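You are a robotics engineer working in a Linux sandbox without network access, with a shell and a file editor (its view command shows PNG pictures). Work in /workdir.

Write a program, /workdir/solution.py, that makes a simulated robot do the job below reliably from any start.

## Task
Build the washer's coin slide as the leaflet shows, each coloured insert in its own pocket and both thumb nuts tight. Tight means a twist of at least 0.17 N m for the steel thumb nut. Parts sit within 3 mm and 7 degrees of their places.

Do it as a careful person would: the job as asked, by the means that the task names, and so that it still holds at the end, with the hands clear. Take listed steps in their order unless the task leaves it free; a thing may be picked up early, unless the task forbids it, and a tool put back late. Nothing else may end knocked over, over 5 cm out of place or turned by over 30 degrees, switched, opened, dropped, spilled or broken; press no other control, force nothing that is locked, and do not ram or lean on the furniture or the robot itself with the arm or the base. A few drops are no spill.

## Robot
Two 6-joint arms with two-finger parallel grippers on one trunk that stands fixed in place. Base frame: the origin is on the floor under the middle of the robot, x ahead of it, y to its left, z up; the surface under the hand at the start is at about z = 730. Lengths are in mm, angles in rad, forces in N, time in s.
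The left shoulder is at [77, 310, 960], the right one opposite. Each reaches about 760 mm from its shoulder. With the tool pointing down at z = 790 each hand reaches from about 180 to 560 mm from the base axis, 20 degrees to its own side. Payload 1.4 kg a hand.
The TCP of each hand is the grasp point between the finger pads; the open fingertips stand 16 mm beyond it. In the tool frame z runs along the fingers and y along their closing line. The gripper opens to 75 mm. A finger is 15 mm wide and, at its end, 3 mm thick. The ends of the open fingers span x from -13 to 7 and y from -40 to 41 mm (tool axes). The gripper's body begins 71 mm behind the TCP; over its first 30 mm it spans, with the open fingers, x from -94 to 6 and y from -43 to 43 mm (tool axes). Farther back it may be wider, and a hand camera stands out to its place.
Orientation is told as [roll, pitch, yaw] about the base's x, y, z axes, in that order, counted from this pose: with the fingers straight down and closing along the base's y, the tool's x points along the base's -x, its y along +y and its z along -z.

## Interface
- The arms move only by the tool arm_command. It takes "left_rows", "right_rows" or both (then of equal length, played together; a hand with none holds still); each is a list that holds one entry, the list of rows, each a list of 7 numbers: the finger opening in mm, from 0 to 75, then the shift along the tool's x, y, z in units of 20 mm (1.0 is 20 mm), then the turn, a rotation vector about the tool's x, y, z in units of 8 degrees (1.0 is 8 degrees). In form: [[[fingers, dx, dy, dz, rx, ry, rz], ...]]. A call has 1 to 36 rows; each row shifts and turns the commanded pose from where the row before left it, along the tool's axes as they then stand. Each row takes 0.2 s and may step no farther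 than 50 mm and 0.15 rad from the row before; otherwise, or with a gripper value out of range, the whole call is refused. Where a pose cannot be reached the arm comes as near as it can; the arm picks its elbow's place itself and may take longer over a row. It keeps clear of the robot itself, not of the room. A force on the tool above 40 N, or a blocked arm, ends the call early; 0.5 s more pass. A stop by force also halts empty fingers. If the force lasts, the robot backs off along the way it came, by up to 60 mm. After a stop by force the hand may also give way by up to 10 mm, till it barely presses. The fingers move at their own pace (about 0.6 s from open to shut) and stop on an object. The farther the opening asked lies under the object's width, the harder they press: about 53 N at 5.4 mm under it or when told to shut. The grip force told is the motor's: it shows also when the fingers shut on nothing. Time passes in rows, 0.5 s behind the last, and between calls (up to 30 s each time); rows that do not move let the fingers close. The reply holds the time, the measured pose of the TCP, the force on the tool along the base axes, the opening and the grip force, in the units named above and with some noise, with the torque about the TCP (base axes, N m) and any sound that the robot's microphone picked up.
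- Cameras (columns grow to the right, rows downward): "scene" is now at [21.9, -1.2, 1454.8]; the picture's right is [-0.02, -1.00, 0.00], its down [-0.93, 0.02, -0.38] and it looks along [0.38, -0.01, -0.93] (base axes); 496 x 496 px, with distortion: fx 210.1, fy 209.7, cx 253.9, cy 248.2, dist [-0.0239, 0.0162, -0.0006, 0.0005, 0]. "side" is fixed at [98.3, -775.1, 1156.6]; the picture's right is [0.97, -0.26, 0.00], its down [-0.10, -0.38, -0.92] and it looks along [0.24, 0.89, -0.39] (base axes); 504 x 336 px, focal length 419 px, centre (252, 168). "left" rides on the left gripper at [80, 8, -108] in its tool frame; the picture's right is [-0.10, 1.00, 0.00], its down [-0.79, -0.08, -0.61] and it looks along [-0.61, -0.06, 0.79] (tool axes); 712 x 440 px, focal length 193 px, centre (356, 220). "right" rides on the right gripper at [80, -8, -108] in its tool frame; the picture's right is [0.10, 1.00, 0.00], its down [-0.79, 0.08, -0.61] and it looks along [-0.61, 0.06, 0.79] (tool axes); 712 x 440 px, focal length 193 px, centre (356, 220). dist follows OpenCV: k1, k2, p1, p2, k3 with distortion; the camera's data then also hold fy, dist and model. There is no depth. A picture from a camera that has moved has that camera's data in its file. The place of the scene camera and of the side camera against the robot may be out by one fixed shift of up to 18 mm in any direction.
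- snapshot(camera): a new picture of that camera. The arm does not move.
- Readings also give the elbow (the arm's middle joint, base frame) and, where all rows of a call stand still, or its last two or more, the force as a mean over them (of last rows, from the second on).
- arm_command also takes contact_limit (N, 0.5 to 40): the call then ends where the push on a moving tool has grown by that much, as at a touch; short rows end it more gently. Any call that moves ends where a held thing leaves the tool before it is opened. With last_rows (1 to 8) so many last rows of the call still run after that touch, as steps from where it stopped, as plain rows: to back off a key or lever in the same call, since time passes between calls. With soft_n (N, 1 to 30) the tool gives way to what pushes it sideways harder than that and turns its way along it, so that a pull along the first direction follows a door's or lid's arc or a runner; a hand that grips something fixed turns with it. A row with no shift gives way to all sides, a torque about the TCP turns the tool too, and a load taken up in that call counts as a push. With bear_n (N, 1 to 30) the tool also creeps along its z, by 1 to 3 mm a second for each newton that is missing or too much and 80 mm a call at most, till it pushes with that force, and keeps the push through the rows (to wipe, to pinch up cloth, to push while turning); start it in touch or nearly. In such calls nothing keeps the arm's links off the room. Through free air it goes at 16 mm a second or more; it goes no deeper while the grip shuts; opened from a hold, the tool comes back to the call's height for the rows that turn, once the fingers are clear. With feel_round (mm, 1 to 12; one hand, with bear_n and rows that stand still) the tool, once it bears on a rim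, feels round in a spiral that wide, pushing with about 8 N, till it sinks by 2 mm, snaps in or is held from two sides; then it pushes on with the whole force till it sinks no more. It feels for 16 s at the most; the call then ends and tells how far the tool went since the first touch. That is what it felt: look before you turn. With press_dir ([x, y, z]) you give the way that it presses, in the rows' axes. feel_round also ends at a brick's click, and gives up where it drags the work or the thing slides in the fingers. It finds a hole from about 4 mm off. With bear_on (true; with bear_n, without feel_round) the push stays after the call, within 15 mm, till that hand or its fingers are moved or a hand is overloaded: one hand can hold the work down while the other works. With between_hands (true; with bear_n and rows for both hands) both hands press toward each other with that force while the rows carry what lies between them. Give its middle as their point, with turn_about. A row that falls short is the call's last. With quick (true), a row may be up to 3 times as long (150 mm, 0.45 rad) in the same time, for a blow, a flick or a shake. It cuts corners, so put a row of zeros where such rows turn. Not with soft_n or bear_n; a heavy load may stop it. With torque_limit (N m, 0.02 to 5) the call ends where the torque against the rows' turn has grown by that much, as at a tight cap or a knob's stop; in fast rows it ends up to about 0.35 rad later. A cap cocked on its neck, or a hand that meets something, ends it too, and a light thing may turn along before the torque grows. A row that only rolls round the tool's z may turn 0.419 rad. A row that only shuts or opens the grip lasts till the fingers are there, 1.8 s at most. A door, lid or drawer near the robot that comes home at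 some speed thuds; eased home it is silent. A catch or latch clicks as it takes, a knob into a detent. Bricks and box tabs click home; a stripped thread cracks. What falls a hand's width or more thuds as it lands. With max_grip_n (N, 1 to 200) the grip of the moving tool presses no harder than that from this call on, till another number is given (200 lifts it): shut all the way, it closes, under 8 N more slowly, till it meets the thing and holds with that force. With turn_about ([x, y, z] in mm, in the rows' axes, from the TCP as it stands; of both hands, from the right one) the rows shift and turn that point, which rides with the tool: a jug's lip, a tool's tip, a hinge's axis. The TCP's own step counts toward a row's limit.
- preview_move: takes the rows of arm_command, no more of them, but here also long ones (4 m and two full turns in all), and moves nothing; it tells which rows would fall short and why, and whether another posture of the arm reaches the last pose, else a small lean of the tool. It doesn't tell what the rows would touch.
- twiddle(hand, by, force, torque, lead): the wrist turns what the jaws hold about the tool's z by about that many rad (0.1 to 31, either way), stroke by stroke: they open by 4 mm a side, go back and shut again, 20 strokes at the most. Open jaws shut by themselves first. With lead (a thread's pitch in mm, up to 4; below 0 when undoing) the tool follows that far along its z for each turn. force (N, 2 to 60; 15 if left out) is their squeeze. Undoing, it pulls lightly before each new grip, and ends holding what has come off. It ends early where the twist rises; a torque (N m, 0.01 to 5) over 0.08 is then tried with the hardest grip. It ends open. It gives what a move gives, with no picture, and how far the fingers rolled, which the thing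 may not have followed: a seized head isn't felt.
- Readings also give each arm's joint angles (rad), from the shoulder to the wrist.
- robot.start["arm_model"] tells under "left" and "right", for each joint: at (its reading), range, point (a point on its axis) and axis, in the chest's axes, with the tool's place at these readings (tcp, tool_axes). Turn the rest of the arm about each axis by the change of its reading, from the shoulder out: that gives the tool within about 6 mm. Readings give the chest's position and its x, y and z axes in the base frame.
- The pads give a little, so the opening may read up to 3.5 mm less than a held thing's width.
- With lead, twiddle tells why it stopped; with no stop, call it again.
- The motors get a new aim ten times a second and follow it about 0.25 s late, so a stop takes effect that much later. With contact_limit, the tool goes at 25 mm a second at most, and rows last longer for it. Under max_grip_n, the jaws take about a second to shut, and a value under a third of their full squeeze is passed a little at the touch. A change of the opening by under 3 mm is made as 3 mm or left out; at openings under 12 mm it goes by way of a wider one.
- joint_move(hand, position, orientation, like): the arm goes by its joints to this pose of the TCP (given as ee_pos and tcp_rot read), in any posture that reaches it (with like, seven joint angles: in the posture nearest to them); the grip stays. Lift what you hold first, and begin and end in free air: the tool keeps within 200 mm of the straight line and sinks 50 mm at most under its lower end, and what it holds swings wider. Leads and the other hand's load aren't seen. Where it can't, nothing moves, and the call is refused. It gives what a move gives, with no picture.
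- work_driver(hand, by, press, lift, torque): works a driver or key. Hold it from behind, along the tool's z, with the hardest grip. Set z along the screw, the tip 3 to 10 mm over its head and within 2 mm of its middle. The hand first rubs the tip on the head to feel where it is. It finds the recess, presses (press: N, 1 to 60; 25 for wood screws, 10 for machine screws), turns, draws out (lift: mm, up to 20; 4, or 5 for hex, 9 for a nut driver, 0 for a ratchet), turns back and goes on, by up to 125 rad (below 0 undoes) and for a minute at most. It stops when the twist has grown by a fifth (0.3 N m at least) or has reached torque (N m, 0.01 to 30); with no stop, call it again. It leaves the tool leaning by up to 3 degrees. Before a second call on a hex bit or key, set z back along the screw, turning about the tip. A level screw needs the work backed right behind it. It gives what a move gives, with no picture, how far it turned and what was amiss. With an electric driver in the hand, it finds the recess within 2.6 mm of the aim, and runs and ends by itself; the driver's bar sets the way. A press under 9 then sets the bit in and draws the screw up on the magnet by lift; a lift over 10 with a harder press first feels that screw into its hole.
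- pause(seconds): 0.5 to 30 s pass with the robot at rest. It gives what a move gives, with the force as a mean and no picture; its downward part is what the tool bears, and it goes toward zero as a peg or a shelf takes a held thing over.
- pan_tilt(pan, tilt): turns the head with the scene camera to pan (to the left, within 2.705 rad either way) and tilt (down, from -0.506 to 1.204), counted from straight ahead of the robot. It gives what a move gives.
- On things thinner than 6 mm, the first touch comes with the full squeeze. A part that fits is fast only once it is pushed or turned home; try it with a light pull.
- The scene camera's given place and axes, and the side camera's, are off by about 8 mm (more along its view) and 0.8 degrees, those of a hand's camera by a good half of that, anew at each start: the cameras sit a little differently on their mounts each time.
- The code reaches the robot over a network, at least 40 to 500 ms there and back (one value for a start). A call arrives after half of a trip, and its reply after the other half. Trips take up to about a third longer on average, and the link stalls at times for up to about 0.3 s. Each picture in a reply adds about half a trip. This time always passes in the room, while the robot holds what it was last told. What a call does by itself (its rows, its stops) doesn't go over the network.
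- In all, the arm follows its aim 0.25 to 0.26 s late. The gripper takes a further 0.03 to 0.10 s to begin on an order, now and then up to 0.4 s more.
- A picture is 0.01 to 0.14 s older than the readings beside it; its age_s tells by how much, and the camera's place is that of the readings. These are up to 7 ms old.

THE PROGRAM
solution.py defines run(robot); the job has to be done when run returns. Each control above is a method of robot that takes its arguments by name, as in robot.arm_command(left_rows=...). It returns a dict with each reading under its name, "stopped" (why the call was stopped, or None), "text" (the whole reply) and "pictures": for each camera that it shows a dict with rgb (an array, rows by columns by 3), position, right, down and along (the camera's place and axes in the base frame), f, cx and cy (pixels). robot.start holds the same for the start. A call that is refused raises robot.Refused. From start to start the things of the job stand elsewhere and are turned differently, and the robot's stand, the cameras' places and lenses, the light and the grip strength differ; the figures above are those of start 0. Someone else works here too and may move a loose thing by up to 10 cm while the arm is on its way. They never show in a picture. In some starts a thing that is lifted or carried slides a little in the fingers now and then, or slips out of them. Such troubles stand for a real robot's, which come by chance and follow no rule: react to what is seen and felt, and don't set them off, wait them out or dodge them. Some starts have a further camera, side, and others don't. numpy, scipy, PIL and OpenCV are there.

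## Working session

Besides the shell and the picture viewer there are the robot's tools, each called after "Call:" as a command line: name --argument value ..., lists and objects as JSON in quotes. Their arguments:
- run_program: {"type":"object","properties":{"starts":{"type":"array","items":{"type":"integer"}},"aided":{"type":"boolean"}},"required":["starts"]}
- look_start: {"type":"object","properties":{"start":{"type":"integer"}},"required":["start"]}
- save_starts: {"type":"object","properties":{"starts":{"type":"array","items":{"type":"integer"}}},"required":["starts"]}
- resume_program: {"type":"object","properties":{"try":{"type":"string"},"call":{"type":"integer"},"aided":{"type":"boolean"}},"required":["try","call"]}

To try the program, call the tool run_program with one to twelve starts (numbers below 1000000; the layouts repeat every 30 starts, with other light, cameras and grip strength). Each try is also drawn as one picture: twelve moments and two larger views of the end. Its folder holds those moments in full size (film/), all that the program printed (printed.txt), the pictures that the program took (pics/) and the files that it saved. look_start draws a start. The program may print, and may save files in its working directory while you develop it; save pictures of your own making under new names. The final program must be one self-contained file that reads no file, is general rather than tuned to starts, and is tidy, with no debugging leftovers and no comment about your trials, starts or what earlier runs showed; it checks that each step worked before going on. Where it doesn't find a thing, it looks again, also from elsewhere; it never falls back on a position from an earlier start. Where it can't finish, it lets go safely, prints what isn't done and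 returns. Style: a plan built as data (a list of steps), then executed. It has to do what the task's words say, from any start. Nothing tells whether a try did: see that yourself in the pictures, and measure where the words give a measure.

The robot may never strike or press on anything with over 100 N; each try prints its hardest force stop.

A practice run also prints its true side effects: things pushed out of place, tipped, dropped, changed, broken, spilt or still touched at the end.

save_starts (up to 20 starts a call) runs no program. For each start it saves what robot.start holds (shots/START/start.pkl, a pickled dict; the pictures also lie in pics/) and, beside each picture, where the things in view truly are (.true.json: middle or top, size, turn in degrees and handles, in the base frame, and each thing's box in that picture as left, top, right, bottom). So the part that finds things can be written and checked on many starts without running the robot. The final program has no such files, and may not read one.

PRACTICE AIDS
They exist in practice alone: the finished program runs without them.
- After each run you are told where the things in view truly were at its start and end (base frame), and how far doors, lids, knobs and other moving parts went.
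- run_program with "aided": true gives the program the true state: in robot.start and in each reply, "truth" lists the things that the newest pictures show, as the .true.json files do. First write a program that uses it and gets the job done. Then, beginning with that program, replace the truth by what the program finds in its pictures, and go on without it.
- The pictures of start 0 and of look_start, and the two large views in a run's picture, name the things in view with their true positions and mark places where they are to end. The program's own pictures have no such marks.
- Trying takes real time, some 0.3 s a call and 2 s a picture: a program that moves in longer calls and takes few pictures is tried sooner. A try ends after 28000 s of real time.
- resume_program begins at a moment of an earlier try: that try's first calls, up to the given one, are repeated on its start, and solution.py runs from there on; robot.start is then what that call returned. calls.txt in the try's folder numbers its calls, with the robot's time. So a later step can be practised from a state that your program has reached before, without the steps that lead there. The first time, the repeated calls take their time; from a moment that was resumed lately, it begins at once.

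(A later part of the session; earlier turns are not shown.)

View /workdir/runs/030_start4/film.png

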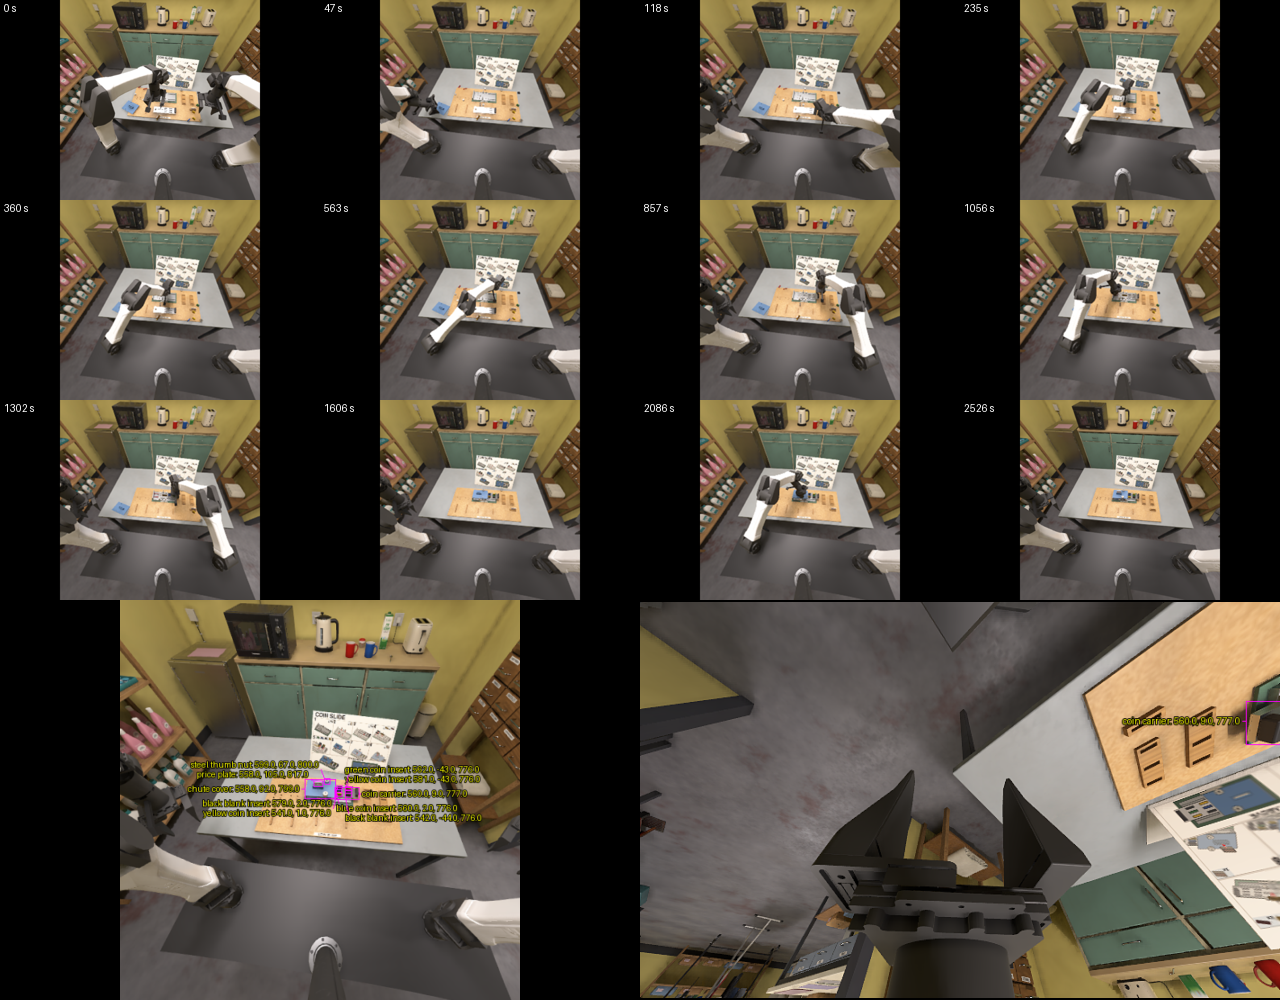

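```bash
cd /workdir; ls; wc -l src/*.py; cat final.py; cat mk.sh
```

```text
__pycache__
ba0.pkl
ba1.py
ba2.py
cals.pkl
e1.py
e2.py
e3.py
e4.py
e5.py
e6.py
e7.py
e8.py
ed.py
exp_a.py
exp_joint.py
exp_joint2.py
exp_play.py
exp_prev.py
exp_survey.py
f1.py
final.py
final_solution.py
finger.pkl
g0.pkl
g1.pkl
g2.pkl
g3.pkl
gauge.py
geo.py
h1.py
h2.py
hpar.pkl
kfit.pkl
kfit.py
kfit2.py
kfit3.py
kin.py
lib.py
match0.pkl
mk.sh
mont.py
names.py
o2.py
ortho.py
p1.py
p2.pkl
p2.py
p3.py
p4.py
p5.py
p6.py
pics
play.pkl
plot.py
reach1.py
rect_leaf.py
replay.py
runs
shots
solution.py
src
src_ctx10
src_ctx11
src_ctx7
src_ctx8
src_ctx9
src_run30
start0
steps.py
steps_plate.py
t1.py
t10.py
t11.py
t12.py
t13.py
t14.py
t15.py
t16.py
t17.py
t18.py
t19.py
t2.py
t20.py
t21.py
t22.py
t23.py
t24.py
t25.py
t26.py
t27.log
t27.py
t28.py
t29.py
t3.py
t30.py
t31.py
t32.py
t33.py
t34.py
t35.py
t36.py
t37.py
t38.py
t39.py
t4.py
t40.py
t41.py
t42.py
t43.py
t44.py
t45.py
t46.py
t47.py
t48.py
t49.py
t5.py
t50.py
t51.py
t52.py
t53.py
t54.py
t55.py
t56.py
t57.py
t58.py
t59.py
t6.py
t60.py
t61.py
t62.py
t63.py
t64.py
t65.py
t66.py
t67.py
t68.py
t69.py
t7.py
t70.py
t71.py
t72.py
t73.py
t74.py
t75.py
t76.py
t77.py
t78.py
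t79.py
t8.py
t80.py
t81.py
t82.py
t83.py
t84.py
t85.py
t9.py
tiles.py
tstat.py
v
vtools.py
zoom.py
   170 src/a_geom.py
   153 src/b_shape.py
   168 src/c_models.py
   139 src/c_parts.py
   322 src/d_vision.py
   314 src/e_arm.py
    68 src/f_views.py
   295 src/g_find.py
   219 src/h_bench.py
   202 src/i_plan.py
   432 src/j_work.py
    44 src/k_steps.py
    14 src/l_run.py
    71 src/x_dev.py
  2611 total
import glob,re
s=''.join(open(f).read() for f in sorted(glob.glob('/workdir/src/[a-w]_*.py')))
s=s.replace('def note(*words):\n    pass\n\n\n','').replace('LOG = []\n\n\n','').replace('TRACE = []\n','')
s=''.join(l for l in s.splitlines(True) if not re.match(r'\s*(note\(|TRACE\.|LOG\.)',l))
assert not re.search(r'\bnote\(|TRACE|LOG\b',s)
compile(s,'final','exec');open('/workdir/final_solution.py','w').write(s);print(len(s.splitlines()),'lines; longest',max(map(len,s.splitlines())))
#!/bin/bash
cd /workdir; cat src/[a-w]_*.py src/x_dev.py "$@" > solution.py; python -m py_compile solution.py
```

```bash
cd /workdir; cat src/k_steps.py src/l_run.py src/x_dev.py exp_a.py steps.py
```

```text
# ---------------------------------------------------------------- the job, as the leaflet shows it

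class Step:
    """A part and its place, in the work frame or on a part built in before.

    On its way in it passes rims, at these heights above its seat; it may be let go of up to drop mm above.
    With a torque (N m), it is then screwed down."""

    def __init__(self, kind, place, rims, drop, turn=UPRIGHT, on=None, torque=0.0):
        self.kind, self.rims, self.drop, self.on, self.torque = kind, rims, drop, on, torque
        self.place = pose(place, turn)

    def goal(self, parts):
        for part in parts:
            if part.built_in and part.kind is self.on:
                return levelled(part.kind, part.T) @ self.place
        return self.place

    def goals(self, parts):
        """Poses at which the part may be let go of, each with its cost."""
        return [(pose(height * UP) @ spun_level(self.kind, self.goal(parts)), height / 8)
                for height in np.linspace(0, self.drop, 4 if self.drop else 1)]

    def seats(self, parts):
        """Poses at which the part counts as placed; a nut may be anywhere along its thread."""
        return [pose(-depth * UP) @ self.goal(parts) for depth in ((0, 3, 6) if self.torque else (0,))]

    def holds(self, part, parts):
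        return any(is_at(part, seat) for seat in self.seats(parts))


POCKET_FLOOR = 3.0
POCKETS = [(7, 19, BLACK), (53, 19, YELLOW), (7, 0, BLUE), (53, 0, GREEN), (7, -19, YELLOW), (53, -19, BLACK)]
INNER_STEPS = [*(Step(ROLLER, (x, y, FLOOR_Z), [25], 15) for x, y in PINS),
               Step(CARRIER, (0, -56.5, FLOOR_Z), [18, 9], 5.5, rz(-QUARTER)),
               Step(RATCHET, (-41, 0, POCKET_FLOOR), [10], 4, on=CARRIER),
               *(Step(SPRING, (x, 69 + 21.5, FLOOR_Z + 7.5), [26, 13], 3, ON_FACE) for x in (19.1, -19.1)),
               *(Step(kind, (x, y, POCKET_FLOOR), [10], 4, on=CARRIER) for x, y, kind in POCKETS)]
OUTER_STEPS = [Step(COVER, (0, 26, PILLAR_TOP), [17], 0, rz(-QUARTER)),
               *(Step(NUT, (x, y, STUD_TOP - 5.5), [5.5], 0, torque=0.17) for x, y in STUDS),
               Step(PLATE, (-13.1, 0, 10), [16, 10], 6, on=COVER)]
PLAN = INNER_STEPS + OUTER_STEPS


def run(robot):
    builder = Builder(robot, PLAN)
    try:
        builder.explore()
        builder.complete(INNER_STEPS)
        builder.complete(OUTER_STEPS)
    except (Unfinished, robot.Refused) as trouble:
        print("Stopped:", trouble)
    finally:
        builder.stand_clear()
    undone = [step.kind.name for step in builder.undone(PLAN)]
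    print("Not done: " + ", ".join(undone) if undone else "The coin slide is built and both nuts are tight.")


import pickle, time
class Spy:
    """dev: wraps the robot and logs calls"""
    def __init__(s,r): s._r=r; s.start=r.start; s.Refused=r.Refused; s.calls=[]; s.truth=r.start.get('truth'); s.arms={}
    def __getattr__(s,n):
        f=getattr(s._r,n)
        def g(**kw):
            t=time.time(); r=f(**kw)
            if isinstance(r,dict):
                s.calls.append((n,kw,{k:v for k,v in r.items() if k not in('pictures','truth')},time.time()-t))
                if r.get('truth'): s.truth=r['truth']
                if r.get('stopped') or any('out of reach' in k for k in r): print('STOP',len(s.calls),n,r.get('stopped'),[(k,v) for k,v in r.items() if 'out of reach' in k])
            return r
        return g
MOVES=[]
_send=Arm.send
def send(self,commands,**o):
    q0=self.q.copy();c0=self.command.copy();r=_send(self,commands,**o)
    MOVES.append(dict(hand=self.hand,q0=q0,c0=c0,cs=np.array(commands),q=self.q.copy(),ok=r,t=self.reply['t'],load=self.load,rd=self.reading.copy()));return r
Arm.send=send
NOTES=[];TILES=[];SPY=[]
def _zoomed(pic,bodies,p,size,n=200):
    T=pic.pose;d=np.array(p,float)-T[:3,3];D=np.linalg.norm(d);d/=D;r=unit(np.cross(d,[0,0,1.]));dn=np.cross(d,r)
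    g=(np.arange(n)-n/2+.5)/n*size;X=T[:3,3]+D*d+g[None,:,None]*r+g[:,None,None]*dn
    im=np.ascontiguousarray(pick(pic.rgb,pic.project(X),cv2.INTER_CUBIC)[...,::-1])
    for k,(s,F) in enumerate(bodies):
        Y=apply(F,Outline(pic,s,F,[b for j,b in enumerate(bodies) if j!=k]).rows[:,:3])-T[:3,3]
        for a,b in np.c_[Y@r,Y@dn]/np.maximum(Y@d,1)[:,None]*D/size*n+n/2-.5:
            if 0<a<n and 0<b<n: cv2.circle(im,(int(a*8),int(b*8)),6,((255,0,255),(0,255,0))[k],-1,cv2.LINE_AA,3)
    return im
def _fmt(x):
    if isinstance(x,np.ndarray) and x.shape==(6,): return '[%.1f %.1f %.1f|%.1f %.1f %.1f]'%(*x[:3],*x[3:]/DEG)
    if isinstance(x,np.ndarray): return '['+' '.join(('%.2f' if np.abs(x).max()<9 else '%.0f')%v for v in x.ravel())+']'
    if isinstance(x,(float,np.floating)): return '%.2f'%x
    return str(x)
def _add(t):
    NOTES.append(t);open('notes.txt','a').write(t+'\n')
def note(*w):
    w=list(w);extra=''
    if isinstance(w[-1],Part):
        part=w.pop();pics=w.pop()
        for p in pics:
            im=_zoomed(p,[part.body(),(FIXTURE,HOME)],part.middle(),part.kind.radius*2.2+30)
            cv2.putText(im,'%d %s'%(p.number,w[0]),(3,13),0,.45,(0,0,0),3);cv2.putText(im,'%d %s'%(p.number,w[0]),(3,13),0,.45,(0,255,255),1)
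            TILES.append((p.number,w[0],cv2.imencode('.jpg',im,[1,92])[1]));extra+=' #%d(%.2f)'%(p.number,getattr(p,'fit',0))
            SEEN.append((w[0],p,part.kind.name,part.T.copy()))
        extra+=_truth(part)
        if pics: TRUTHS[pics[-1].number]=SPY[0].truth
    _add('%d '%len(SPY[0].calls)+' '.join(_fmt(x) for x in w)+extra)
SEEN=[];TRUTHS={}
_NAMES={'yellow coin insert':'yellow insert','black blank insert':'black insert','blue coin insert':'blue insert','green coin insert':'green insert'}
def _frame():
    th=SPY[0].start.get('truth')
    if not th: return None
    p=[t for t in th if t['name']=='price plate'][0];R=rz((p['yaw']+90)*DEG)
    return pose(np.r_[p['centre'][:2],740]-R@[*HOLDER,0],R)
def _truth(part):
    B=_frame()
    if B is None: return ''
    c=[(np.linalg.norm(apply(inv(B),t['centre'])-part.middle()),k,t) for k,t in enumerate(SPY[0].truth) if _NAMES.get(t['name'],t['name'])==part.kind.name]
    if not c: return ''
    t=min(c)[2];return ' T'+'[%.0f %.0f %.1f]'%tuple(apply(inv(B),t['centre'])-part.middle())+' tilt%s'%t['tilt']
def dump(b):
    pics={p.number:p for _,p,_,_ in SEEN};pics.update({p.number:p for p in b.pictures})
    for p in pics.values(): p.__dict__.pop('hues',None);p.thin_edges=None
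    def slim(p):
        d=dict(p.__dict__);d['rgb']=cv2.imencode('.jpg',p.rgb,[1,96,cv2.IMWRITE_JPEG_SAMPLING_FACTOR,cv2.IMWRITE_JPEG_SAMPLING_FACTOR_444])[1];d['free']=cv2.imencode('.png',p.free)[1];return d
    pickle.dump(dict(tiles=TILES,moves=MOVES,models=[a.model.__dict__ for a in b.arms],seen=[(w,p.number,k,T) for w,p,k,T in SEEN],pics={n:slim(p) for n,p in pics.items()},survey=[p.number for p in b.pictures],
        parts=[(p.kind.name,p.T,p.fit,bool(p.built_in)) for p in b.parts],obstacles=[T for _,T in b.obstacles],printed=b.printed,calls=[(n,r) for n,_,r,_ in SPY[0].calls],times=[c[3] for c in SPY[0].calls],truths=TRUTHS),open('log.pkl','wb'))

_run=run
def run(robot):
    import traceback
    robot=Spy(robot);SPY.append(robot);t0=time.process_time();t1=time.time();B=[]
    _explore,_carry,_choose=Builder.explore,Builder.carry_out,Builder.choose
    def explore(b):
        B.append(b);_explore(b);note('missing',[k.name for k in b.missing()],'leaflet',b.obstacles[0][1][:3,3])
        for p in b.parts: note('found',p.kind.name,p.fit,p.middle(),p.T[2,:3],[],p)
        if 'EXTRA' in globals(): EXTRA(b)
    def choose(b,s):
        if time.time()-t1>CAP or sum('MISHAP' in n for n in NOTES)>MAXMIS: raise Unfinished('dev cap')
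        return _choose(b,s)
    def carry(b,s):
        try: _carry(b,s)
        except Unfinished as e:
            note('UNFINISHED',e);raise
        note('TIME',s.kind.name,round(time.time()-t1),round(time.process_time()-t0),round(max(a.reply['t'] for a in b.arms)))
    Builder.explore,Builder.carry_out,Builder.choose=explore,carry,choose
    if not TIGHTEN: Screwing.tighten=lambda s,t:None
    for l in (INNER_STEPS,OUTER_STEPS): l[:]=[s for s in l if PLAN.index(s) in STEPS]
    _complete=Builder.complete;Builder.complete=lambda b,steps:steps and _complete(b,steps)
    try: _run(robot)
    except Exception: note(traceback.format_exc()[-1200:]);print(NOTES[-1][-300:])
    dump(B[0])
    print('cpu',round(time.process_time()-t0),'real',round(time.time()-t1),'mishaps',[n for n in NOTES if 'MISHAP' in n])
STEPS=list(range(18));TIGHTEN=True;CAP=16000;MAXMIS=8
```

```bash
cd /workdir; cat src/j_work.py | head -420
```

```text
# ---------------------------------------------------------------- handling parts

LIGHT_GRIP, GRIP, FIRM_GRIP = 12, 35, 60
GLIMPSED, RECOGNISED = 0.17, 0.23
PROBES = raised(np.vstack([circle(0, 0, *ring) for ring in ((0, 3), (1.3, 5), (2.3, 6))]), 0)
TIME_ALLOWED = 5000.0


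def between_pads(kind, T, grasp, tool):
    """The pose that a part at T takes as the fingers close on it."""
    normal = facing(kind, grasp[:3, 1])[0]
    pivot = apply(T, kind.middle - normal * ((kind.middle - grasp[:3, 3]) @ normal))
    shift = tool[:3, 1] * ((tool[:3, 3] - pivot) @ tool[:3, 1])
    return nudged(T, np.r_[shift, np.cross(T[:3, :3] @ normal, tool[:3, 1])], pivot)


def surroundings(point, reach):
    x, y = point[:2]
    return max(x - reach, TABLE[0] - 5), x + reach, y - reach, y + reach


class Handler(Bench):
    """Picks parts up and puts them down, with the hand's camera watching each stage."""

    def look(self, arm):
        picture = arm.snapshot()
        self.localise(arm, picture)
        arm.model.trust(picture)
        return picture

    def closeup(self, part, pictures, colour_weight=0.0, terrain=BARE):
        """Colour counts for little here, as the gripper's shadow falls on the part."""
        return Closeup(part.kind, pictures, part.middle(), 14, self.bodies(part), terrain, self.seats(part.kind), colour_weight)

    def inspect(self, part):
        """Looks at a part from near by and from several sides; tells whether it is there."""
        point, kind = part.middle(), part.kind
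        points = point + raised(circle(0, 0, 10 + 0.5 * kind.radius, 6), 4)
        pictures = []
        for count, rise in ((4, 0), (3, 8), (3, 16)):
            pictures += self.survey(self.arm_for(point), points, pictures, count, rise + 20 + 0.8 * kind.radius + max(point[2], 0))
            closeup = self.closeup(part, pictures, 0.15, self.terrain(part))
            options = closeup.rest(part.T), closeup.rest(closeup.home_in(part.T, 2.0)), closeup.search()
            found = closeup.either_way(max(options, key=lambda p: p.fit))
            note("inspect", kind.name, part.fit, found.fit, "lead", found.lead, found.middle() - part.middle(), part.T[2, :3], found.T[2, :3], pictures[-count:], found)
            if found.fit < GLIMPSED or found.fit > RECOGNISED and found.lead > (1.5 if kind in INSERTS else 1.1):
                break
        if found.fit < RECOGNISED:
            self.phantoms.append((kind, point))
            return False
        part.T, part.doubt, part.fit = found.T, found.doubt, found.fit
        part.certain = part.inspected = np.linalg.norm(found.middle() - point) < 12
        return True

    def refit(self, part, pictures, spread):
        """Brings a resting part's pose in line with new pictures."""
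        sliding = doubts(np.eye(3), [1, 1, 0.3], np.array([0.2, 0.2, 0.7]) / part.kind.radius)
        found = self.closeup(part, pictures).track(part.T, part.doubt + spread ** 2 * sliding, part.doubt + 12 * sliding)
        note("refit", part.kind.name, found.fit, found.middle() - part.middle(), pictures, found)
        if found.fit > GLIMPSED:
            part.T, part.doubt = found.T, found.doubt
        return found.fit

    def reach_for(self, move):
        """Brings the open fingers down beside a part; gives the height from which they came."""
        arm, part, gap = move.arm, move.part, move.gaps[0]
        self.use(arm)
        arm.recommand()
        arm.opening = min(move.width + 2 * gap, FULL_OPENING)
        terrain, tool = self.terrain(), part.T @ move.grasp
        rise = max(terrain.depth(tool[None], gripper_points(round(arm.opening), arm.hand), 2)[0], 0) + 7
        arm.travel(pose((rise + 8) * UP) @ tool, terrain, 7)
        picture = self.look(arm)
        least = GLIMPSED / 2 * picture.shows(picture.project(part.middle())) if part.inspected else GLIMPSED
        if self.refit(part, [picture], 1.5) < least:
            raise Mishap("the %s is not there" % part.kind.name)
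        note("over", arm.miss(pose((rise + 8) * UP) @ part.T @ move.grasp, TIP * UP))
        tolerances = np.r_[1.3 + np.abs(tool[:2, 1]) * (gap - NARROW_GAP) / 4, 2.5, 0.03, 0.03, 0.03]
        arm.line(pose(rise * UP) @ part.T @ move.grasp)
        arm.settle(pose(rise * UP) @ part.T @ move.grasp, TIP * UP, tolerances, 5)
        if abs(arm.miss(pose(rise * UP) @ part.T @ move.grasp, TIP * UP)[:3] @ tool[:3, 1]) > gap:
            raise Mishap("the fingers did not get over the " + part.kind.name)
        arm.line(pose(UP) @ part.T @ move.grasp, 6.0)
        tolerances[2] = 1.3
        for _ in range(4):
            self.refit(part, [self.look(arm)], 0.7)
            miss = arm.miss(part.T @ move.grasp, TIP * UP)
            note("at", miss)
            if np.abs(miss / tolerances).max() < 1.3 or abs(miss[:3] @ tool[:3, 1]) > gap + 4:
                break
            arm.settle(part.T @ move.grasp, TIP * UP, tolerances, 2)
        if np.abs(arm.miss(part.T @ move.grasp, TIP * UP) / tolerances).max() > 3.5:
            raise Mishap("the fingers did not get down beside the " + part.kind.name)
        return rise

    def pick(self, move):
        arm, part, kind = move.arm, move.part, move.part.kind
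        rise = self.reach_for(move)
        arm.grip(0, max_grip_n=FIRM_GRIP if kind.weight else GRIP)
        note("width", arm.width, move.width, arm.reply[arm.hand + "_grip_force"])
        if not facing(kind, move.grasp[:3, 1])[1] - 3.5 < arm.width < move.width + 2:
            raise Mishap("the fingers missed the " + kind.name)
        part.resting, part.origin, arm.held = False, part.T, part
        part.in_view = inv(arm.tool() @ arm.model.mount) @ between_pads(kind, part.T, move.grasp, arm.tool())
        picture = self.look(arm)
        part.T = between_pads(kind, part.T, move.grasp, arm.tool())
        level = np.array([UP, arm.tool()[:3, 1], np.cross(UP, arm.tool()[:3, 1])]).T
        found = self.closeup(part, [picture]).align(part.T, doubts(level, [0.3, 0.4, 1.2], [0.006, 0.02, 0.006]))
        note("closed", found.fit, (found.middle() - part.middle()) @ level, twist_between(found.T, part.T, part.middle())[3:] @ level, [picture], found)
        part.in_view = part.as_gripped = inv(picture.pose) @ found.T
        arm.load = kind.weight, apply(arm.carried(), [kind.balance, 0, 6])
        goal = pose((rise + 12) * UP) @ arm.tool()
        arm.line(goal, 9.0, False)
        note("lifted", arm.miss(goal, TIP * UP))
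        if arm.miss(goal, TIP * UP)[2] > rise + 8:
            arm.held, part.resting = None, True
            raise Mishap("the %s is stuck" % kind.name)

    def check_hold(self, move):
        """Looks where the hand is, and whether the held part has slid in the fingers."""
        arm, part = move.arm, move.part
        picture = self.look(arm)
        part.T, axes = picture.pose @ part.in_view, arm.tool()[:3, :3]
        closeup, still = self.closeup(part, [picture]), doubts(axes, [0.15, 0.1, 0.15], [0.002, 0.004, 0.002])
        leverage = np.ptp(apply(part.T, part.kind.points) @ np.cross(UP, axes[:, 1]))
        sliding = doubts(axes, [3, 0.3, 3], [0.006, min(0.002 * leverage, 0.1), 0.006])
        found = max(closeup.track(part.T, still, sliding), closeup.align(picture.pose @ part.as_gripped, still),
                    key=lambda p: p.fit)
        note("hold", found.fit, [picture], found)
        if apart(found, part.T) > 0.8:
            note("SLID", twist_between(found.T, part.T, part.middle()))
            part.T, part.in_view = found.T, inv(picture.pose) @ found.T
        slide = twist_between(arm.carried() @ move.grasp, HOME, TIP * UP)
        if move.square and (np.linalg.norm(slide[:3]) > 8 or np.linalg.norm(slide[3:]) > 14 * DEG):
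            raise Mishap("the %s slid too far in the fingers" % part.kind.name)

    def lower(self, move, seat, rims):
        """Carries the held part over its seat, and feels it in past the rims that it meets at the given heights.

        Each time that it lands on a rim, the next spot is tried, offset against the way that the part drifted."""
        arm, kind = move.arm, move.part.kind
        depth = move.target[2, 3] - seat[2, 3]
        lowest = kind.middle + seat[2, :3] * (apply(seat, kind.points)[:, 2].min() - apply(seat, kind.middle)[2])
        offset, spot = 0.3 * unit((arm.model.foot - seat[:3, 3]) * [1, 1, 0]), PROBES[0]
        tolerances = np.r_[0.5, 0.5, 1.5, 0.02, 0.02, min(0.02, 0.8 / kind.radius)]
        tolerances *= 1 if move.final else np.array([6, 6, 1, 1.5, 1.5, 4])

        def aim(height):
            return pose(offset + spot + height * UP) @ seat @ inv(arm.carried()), apply(arm.carried(), lowest)

        def hover(height):
            for _ in range(5):
                self.check_hold(move)
                note("hover", arm.miss(*aim(height)))
                if np.abs(arm.miss(*aim(height)) / tolerances).max() < 1.3:
                    break
                arm.settle(*aim(height), tolerances, 3)

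        arm.travel(aim(rims[0] + 25)[0], self.terrain(), 7 + kind.radius / 8)
        self.check_hold(move)
        note("arrive", arm.miss(*aim(rims[0] + 25)))
        arm.line(aim(rims[0] + 6)[0], 6.0)
        hover(rims[0] + 4)
        ahead, untried = rims, list(PROBES[1:])
        while ahead:
            rim = ahead[0]
            arm.nudge(*aim(max(rim - 7, depth - 1.5)), tolerances, False, 1.5)
            self.check_hold(move)
            landing = offset + spot - arm.miss(*aim(rim))[:3]
            note("down", np.r_[landing, -arm.miss(*aim(rim))[3:]], offset, spot)
            if not move.final or landing[2] < -min(3, rim - depth - 1):
                ahead = ahead[1:]
            elif untried:
                offset, spot = np.clip(offset + 0.45 * (spot - landing), -2.5, 2.5) * [1, 1, 0], untried.pop(0)
                ahead = [other for other in rims if other < rim + landing[2] + 6]
                arm.nudge(*aim(ahead[0] + 4), tolerances, False)
                hover(ahead[0] + 4)
            else:
                raise Mishap("the %s did not go in" % kind.name)
        if rims[-1] - 7 > depth or kind.weight or landing[2] > 2.5:
            arm.load = NO_LOAD
            arm.line(aim(depth - 1)[0], 5.0, False)
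            self.check_hold(move)
            note("seated", arm.miss(*aim(depth)))

    def let_go(self, arm, opening):
        """Opens the fingers and lifts them clear."""
        arm.held, arm.load = None, NO_LOAD
        arm.grip(min(opening, FULL_OPENING))
        rise = max(self.terrain().depth(arm.tool()[None], arm.points(), 1)[0], 5) + 15
        arm.line(pose(rise * UP) @ arm.tool(), 8.0, False)

    def put(self, move, step=None):
        arm, part, middle = move.arm, move.part, move.part.kind.middle
        seat = move.target
        if move.final:
            seat = pose((apply(step.goal(self.parts), middle) - apply(seat, middle)) * UP) @ seat
        self.lower(move, seat, step.rims if move.final else [0])
        part.resting, part.T, part.doubt = True, seat, doubts(np.eye(3), [1, 1, 1.5], [0.02] * 3)
        self.let_go(arm, move.width + 2 * move.gaps[1])
        part.fit = self.refit(part, [self.look(arm)], 1.0)
        turned_over = part.kind.lookalikes and (part.origin[2, :3] @ seat[2, :3] < 0.8 or part.origin[2, 3] < -5)
        part.certain = part.fit > 0.25 and is_at(part, seat) and not turned_over
        note("placed", twist_between(part.T, seat, part.middle()))

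    def free_hand(self, arm):
        """Sets down what the hand still holds, and opens it."""
        if arm.held:
            arm.grip(0)
        try:
            if arm.held and arm.width > 2:
                move = plan_rest(arm, self.terrain())
                note("REST", move.cost, move.target[:3, 3])
                if np.isfinite(move.cost):
                    return self.put(move)
                arm.line(pose(self.terrain().depth(arm.tool()[None], arm.points())[0] * UP) @ arm.tool(), 6.0, False)
        except Mishap:
            pass
        if arm.held:
            arm.held.T = arm.tool() @ arm.carried()
        self.let_go(arm, arm.opening or arm.width + 2 * NARROW_GAP)

    def find_again(self, part):
        """Looks for a part where it was last, and then all around there; all over, if it may never have been there."""
        was_there = part.certain or part.in_view is not None
        if not (part.resting and self.inspect(part)):
            self.parts.remove(part)
            self.search_region(surroundings(part.middle(), 115 + part.kind.radius) if was_there else SCATTER)


# ---------------------------------------------------------------- screwing a nut down

FRICTION_TORQUE = 0.14


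class Screwing:
    """Turns a nut down its stud stroke by stroke: first with a light grip, and near its seat firmly and slowly."""

    def __init__(self, handler, nut):
        arms = sorted(handler.arms, key=lambda arm: arm is not handler.active)
        self.handler, self.nut, self.axis, self.bias = handler, nut, nut.middle(), np.zeros(3)
        self.arm, self.grasp, self.angle = plan_strokes(nut, arms, handler.terrain(nut))
        note("STROKES", self.arm.hand, self.angle / DEG, self.grasp[2, :3])
        self.unseen = 0

    def gap(self):
        return self.nut.T[2, 3] - NUT_SEAT

    def sight(self):
        """Sees how far down its stud the nut is."""
        nut, picture = self.nut, self.handler.look(self.arm)
        closeup, doubt = self.handler.closeup(nut, [picture]), doubts(np.eye(3), [0.3, 0.3, 1], [0.01] * 3)
        found = max((closeup.align(pose([*self.axis[:2], z]), doubt, 1.2) for z in np.arange(NUT_SEAT, STUD_TOP, 1.2)),
                    key=lambda p: p.fit)
        note("nut", found.fit, found.T[:3, 3] - [*nut.T[:2, 3], 52], [picture], found)
        self.unseen = 0 if found.fit > 0.2 else self.unseen + 1
        if self.unseen > 2:
            raise Mishap("the nut is not on its stud")
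        if not self.unseen:
            nut.T = pose([*self.axis[:2], found.T[2, 3]])

    def approach(self):
        arm = self.arm
        self.handler.use(arm)
        arm.recommand()
        arm.opening = NUT_OPENING
        arm.travel(pose(25 * UP) @ self.nut.T @ self.grasp, self.handler.terrain(), 7)
        self.sight()
        arm.line(self.nut.T @ self.grasp)

    def turn(self, start, angle, pace, **options):
        """Turns the nut from a pose of the tool; tells whether it went all the way."""
        sunk = min(NUT_PITCH * angle / (2 * math.pi), self.gap())
        end = nudged(start, np.r_[-max(sunk, 0) * UP, -angle * UP], self.axis)
        done = self.arm.swing(end, self.axis, -angle, pace, **options)
        self.nut.T = pose(-sunk * done * UP) @ self.nut.T
        note("stroke", done, self.arm.reply[self.arm.hand + "_grip_force"], self.arm.width, self.twist(), self.arm.miss(end, TIP * UP))
        if self.arm.width < 15:
            raise Mishap("the nut is not between the fingers")
        return done

    def stroke(self, force, pace, **options):
        """Grips the nut, turns it and comes back open; tells whether it turned freely."""
        arm = self.arm
        arm.settle(self.nut.T @ self.grasp, TIP * UP, np.array([3, 3, 3, 0.06, 0.06, 0.2]), 2)
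        start = self.nut.T @ self.grasp
        free = self.turn(start, self.angle, pace, grip=0, max_grip_n=force, **options) and self.twist() < FRICTION_TORQUE
        if not free:
            arm.grip(NUT_OPENING)
        turned = wrap(-twist_between(arm.tool(), start, self.axis)[5] - self.angle / 2) + self.angle / 2
        arm.swing(pose(self.bias) @ self.nut.T @ self.grasp, self.axis, turned, 46.0, grip=NUT_OPENING)
        miss = arm.miss(self.nut.T @ self.grasp, TIP * UP)
        note("back", miss)
        self.bias = np.clip(self.bias + 0.5 * miss[:3], -8, 8)
        return free

    def twist(self):
        return self.arm.reply[self.arm.hand + "_ft_torque"][2]

    def pull_tight(self, torque):
        """Winds the wrist up against the nut, a few degrees at a time; tells whether the nut took the torque."""
        arm, turned = self.arm, 0.0
        arm.settle(self.nut.T @ self.grasp, TIP * UP, np.array([1.5, 1.5, 1.5, 0.04, 0.04, 0.2]), 3)
        arm.grip(0, max_grip_n=FIRM_GRIP)
        start = arm.tool()
        for angle in np.minimum(np.arange(4, 16), 9) * DEG:
            self.turn(arm.tool(), angle, 5.0)
            turned = -twist_between(arm.tool(), start, self.axis)[5]
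            tight = self.twist() > torque + FRICTION_TORQUE
            if tight or turned + 2 * angle > self.angle:
                break
        arm.follow([arm.q], 8.0)
        arm.swing(self.nut.T @ self.grasp, self.axis, turned, 20.0, grip=NUT_OPENING)
        return tight

    def tighten(self, torque):
        self.approach()
        for count in range(int(14 * 2 * math.pi / self.angle)):
            if self.gap() > 0.7:
                free = self.stroke(LIGHT_GRIP, 46.0)
            else:
                free = self.stroke(FIRM_GRIP, 20.0, torque_limit=torque)
            if not free or count % 3 == 2:
                self.sight()
            if not free and self.gap() < 1.5 and self.pull_tight(torque):
                return self.handler.let_go(self.arm, NUT_OPENING)
        raise Mishap("the nut did not come tight")


# ---------------------------------------------------------------- carrying out steps

class Builder(Handler):
    """Brings each part to its place, by as many moves as it takes."""

    def choose(self, step):
        """The loose part for a step: one that is there already, else the one that is easiest to take."""
        for bounds in (SCATTER, NEAR_TABLE, SCATTER, None):
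            parts = [part for part in self.loose() if part.kind is step.kind]
            if parts:
                return max(parts, key=lambda p: 2 * step.holds(p, self.parts) + abs(p.T[2, 2]) + p.fit)
            if bounds:
                self.search_region(bounds)
        raise Unfinished("no loose %s is to be seen" % step.kind.name)

    def next_move(self, part, step):
        """A move of the part toward its place or, if there is none, of a loose part that is in the way."""
        goals = step.goals(self.parts)
        move = plan_move(part, goals, self.arms, self.terrain(part))
        if np.isfinite(move.cost):
            return move

        def distance(point):
            return min(np.linalg.norm(point - apply(T, part.kind.middle)) for T in (part.T, goals[0][0]))

        def aside(other):
            terrain = self.terrain(other)
            places = [T for T in free_places(other, terrain, 100) if distance(T[:3, 3]) > 110]
            return plan_move(other, [(T, 1 - T[2, 2]) for T in places], self.arms, terrain, False)

        others = [p for p in self.loose() if p is not part and not p.kind.weight and distance(p.middle()) < 90]
        others.sort(key=lambda p: distance(p.middle()))
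        blocking = (p for p in others if np.isfinite(plan_move(part, goals, self.arms, self.terrain(part, p)).cost))
        for move in itertools.chain(map(aside, blocking), [plan_escape(part, self.arms, self.terrain(part))],
                                    map(aside, others)):
            if np.isfinite(move.cost):
                return move
        raise Mishap("there is no way to take the " + part.kind.name)

    def make(self, move, step):
        arm, tool = move.arm, move.part.T @ move.grasp
        note("MOVE", move.part.kind.name, arm.hand, move.part.middle(), move.final, move.square, move.cost, move.width, tool[2, :3], (move.target @ move.grasp)[2, :3])
        self.pick(move)
        if move.square:
            self.put(move, step)
        else:
            self.check_hold(move)
            self.free_hand(arm)

    def carry_out(self, step):
        for _ in range(24):
            if max(arm.reply["t"] for arm in self.arms) > TIME_ALLOWED:
                break
            part = self.choose(step)
            try:
                if not (part.certain and part.resting):
                    self.find_again(part)
                elif step.holds(part, self.parts):
                    if step.torque:
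                        part.T = pose([*step.place[:2, 3], part.T[2, 3]])
                        Screwing(self, part).tighten(step.torque)
                    part.built_in = step
                    return
                else:
                    move = self.next_move(part, step)
                    part = move.part
                    self.make(move, step)
            except Mishap as mishap:
                note("MISHAP", mishap)
                self.active.failures.append(self.active.tool())
                self.free_hand(self.active)
                self.find_again(part)
        raise Unfinished("the %s would not go to its place" % step.kind.name)

    def review(self, steps):
        """Looks over the parts that the steps built in; those that are not in place count as loose again."""
        parts = [part for part in self.parts if part.built_in in steps]
        points = np.array([part.middle() + 8 * UP for part in parts])
        pictures = self.survey(self.arm_for(points.mean(0)), points, [], 3, 120)
        for part in parts:
            part.doubt = doubts(np.eye(3), [0.5] * 3, [0.01] * 3)
            part.certain = self.refit(part, pictures, 0.5) > GLIMPSED
        for part in parts:
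            if not (part.certain and part.built_in.holds(part, self.parts)):
                part.built_in, part.certain = None, False

    def complete(self, steps):
        for _ in range(3):
            for step in self.undone(steps):
```

```bash
cd /workdir; tail -14 src/j_work.py; grep -n -E "^(7[0-9]|8[0-9]) " runs/030_start4/notes.txt | cut -c1-200 | head -20; echo ....; grep -E "^(31[0-9]|32[0-5]) " runs/030_start4/notes.txt | cut -c1-220; sed -n 312,322p runs/030_start4/calls.txt | cut -c1-250
```

```text
        for _ in range(3):
            for step in self.undone(steps):
                self.carry_out(step)
            self.review(steps)
            if not self.undone(steps):
                return
        for step in self.undone(steps):
            self.carry_out(step)

    def stand_clear(self):
        if self.active:
            if self.active.held or not self.active.opening:
                self.free_hand(self.active)
            self.park(self.active)
36:71   track 0.26 0.28 [0.8 -0.8 -0.3|0.0 0.0 -0.0]
37:71 hold 0.26 #35(0.64) T[2 -2 -0.2] tilt1
38:71 hover [0.2 0.4 -0.2|0.1 0.0 0.0]
39:73   track 0.27 0.28 [0.5 -0.5 -0.1|-0.3 -0.3 0.0]
40:73 hold 0.27 #36(0.64) T[2 -2 -0.4] tilt0
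41:73 down [-0.5 0.3 -6.6|0.2 0.3 -0.3] [-0.28 0.12 0.00] [0.00 0.00 0.00]
42:75   track 0.20 0.28 [0.1 -0.1 -0.3|0.0 0.0 -0.0]
43:75 hold 0.20 #37(0.60) T[3 -2 -0.3] tilt0
44:75 seated [-0.5 0.2 -0.3|0.0 0.0 -0.1]
45:78   track 0.34 0.34 [1.0 -1.1 -0.8|-0.2 1.1 3.9]
46:78 refit guide roller 0.34 [0.24 -0.43 -0.23] #38(0.65) T[3 -1 0.2] tilt0
47:78 placed [0.2 -0.4 -0.2|-0.0 0.3 0.0]
48:78 TIME guide roller 344 51 186
49:78 MOVE guide roller left [107 -14 9] True True 4.55 18.00 [-0.79 0.00 -0.61] [-0.79 0.00 -0.61]
50:81   track 0.00 0.00 [-0.0 0.0 -0.0|0.0 0.0 0.0]
51:81 refit guide roller 0.00 [0.00 0.00 0.00] #39(0.47) T[2 -2 -0.0] tilt0
52:81 MISHAP the guide roller is not there
....
312   track 0.28 0.30 [1.0 0.5 0.0|0.1 -0.2 -0.0]
312 hold 0.28 #126(0.51) T[1 -3 -0.4] tilt3
312 hover [0.5 3.0 2.6|-3.2 -1.7 -2.5]
316   track 0.38 0.42 [1.1 0.7 -0.0|0.1 -0.2 -0.0]
316 hold 0.38 #127(0.48) T[1 -3 -0.1] tilt4
316 hover [-1.7 -0.7 -2.1|-0.6 -2.5 -3.4]
321   track 0.26 0.29 [1.1 0.6 0.0|0.1 -0.2 -0.0]
321 hold 0.26 #128(0.50) T[1 -3 -0.7] tilt4
321 down [2.4 -4.3 1.6|0.2 1.4 2.5] [-2.50 2.19 0.00] [-0.40 1.24 0.00]
323   track 0.40 0.44 [1.2 0.8 -0.0|0.1 -0.1 -0.0]
323 hold 0.40 #129(0.53) T[2 -3 -0.3] tilt5
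323 hover [1.5 -1.0 -4.3|-1.9 -3.1 -2.7]
312 553.6 s snapshot
313 556.1 s arm_command
314 558.6 s arm_command
315 560.2 s arm_command
316 560.4 s snapshot
317 562.8 s arm_command
318 564.4 s arm_command
319 565.3 s joint_move
320 568.0 s arm_command
321 568.1 s snapshot
322 570.8 s arm_command
```

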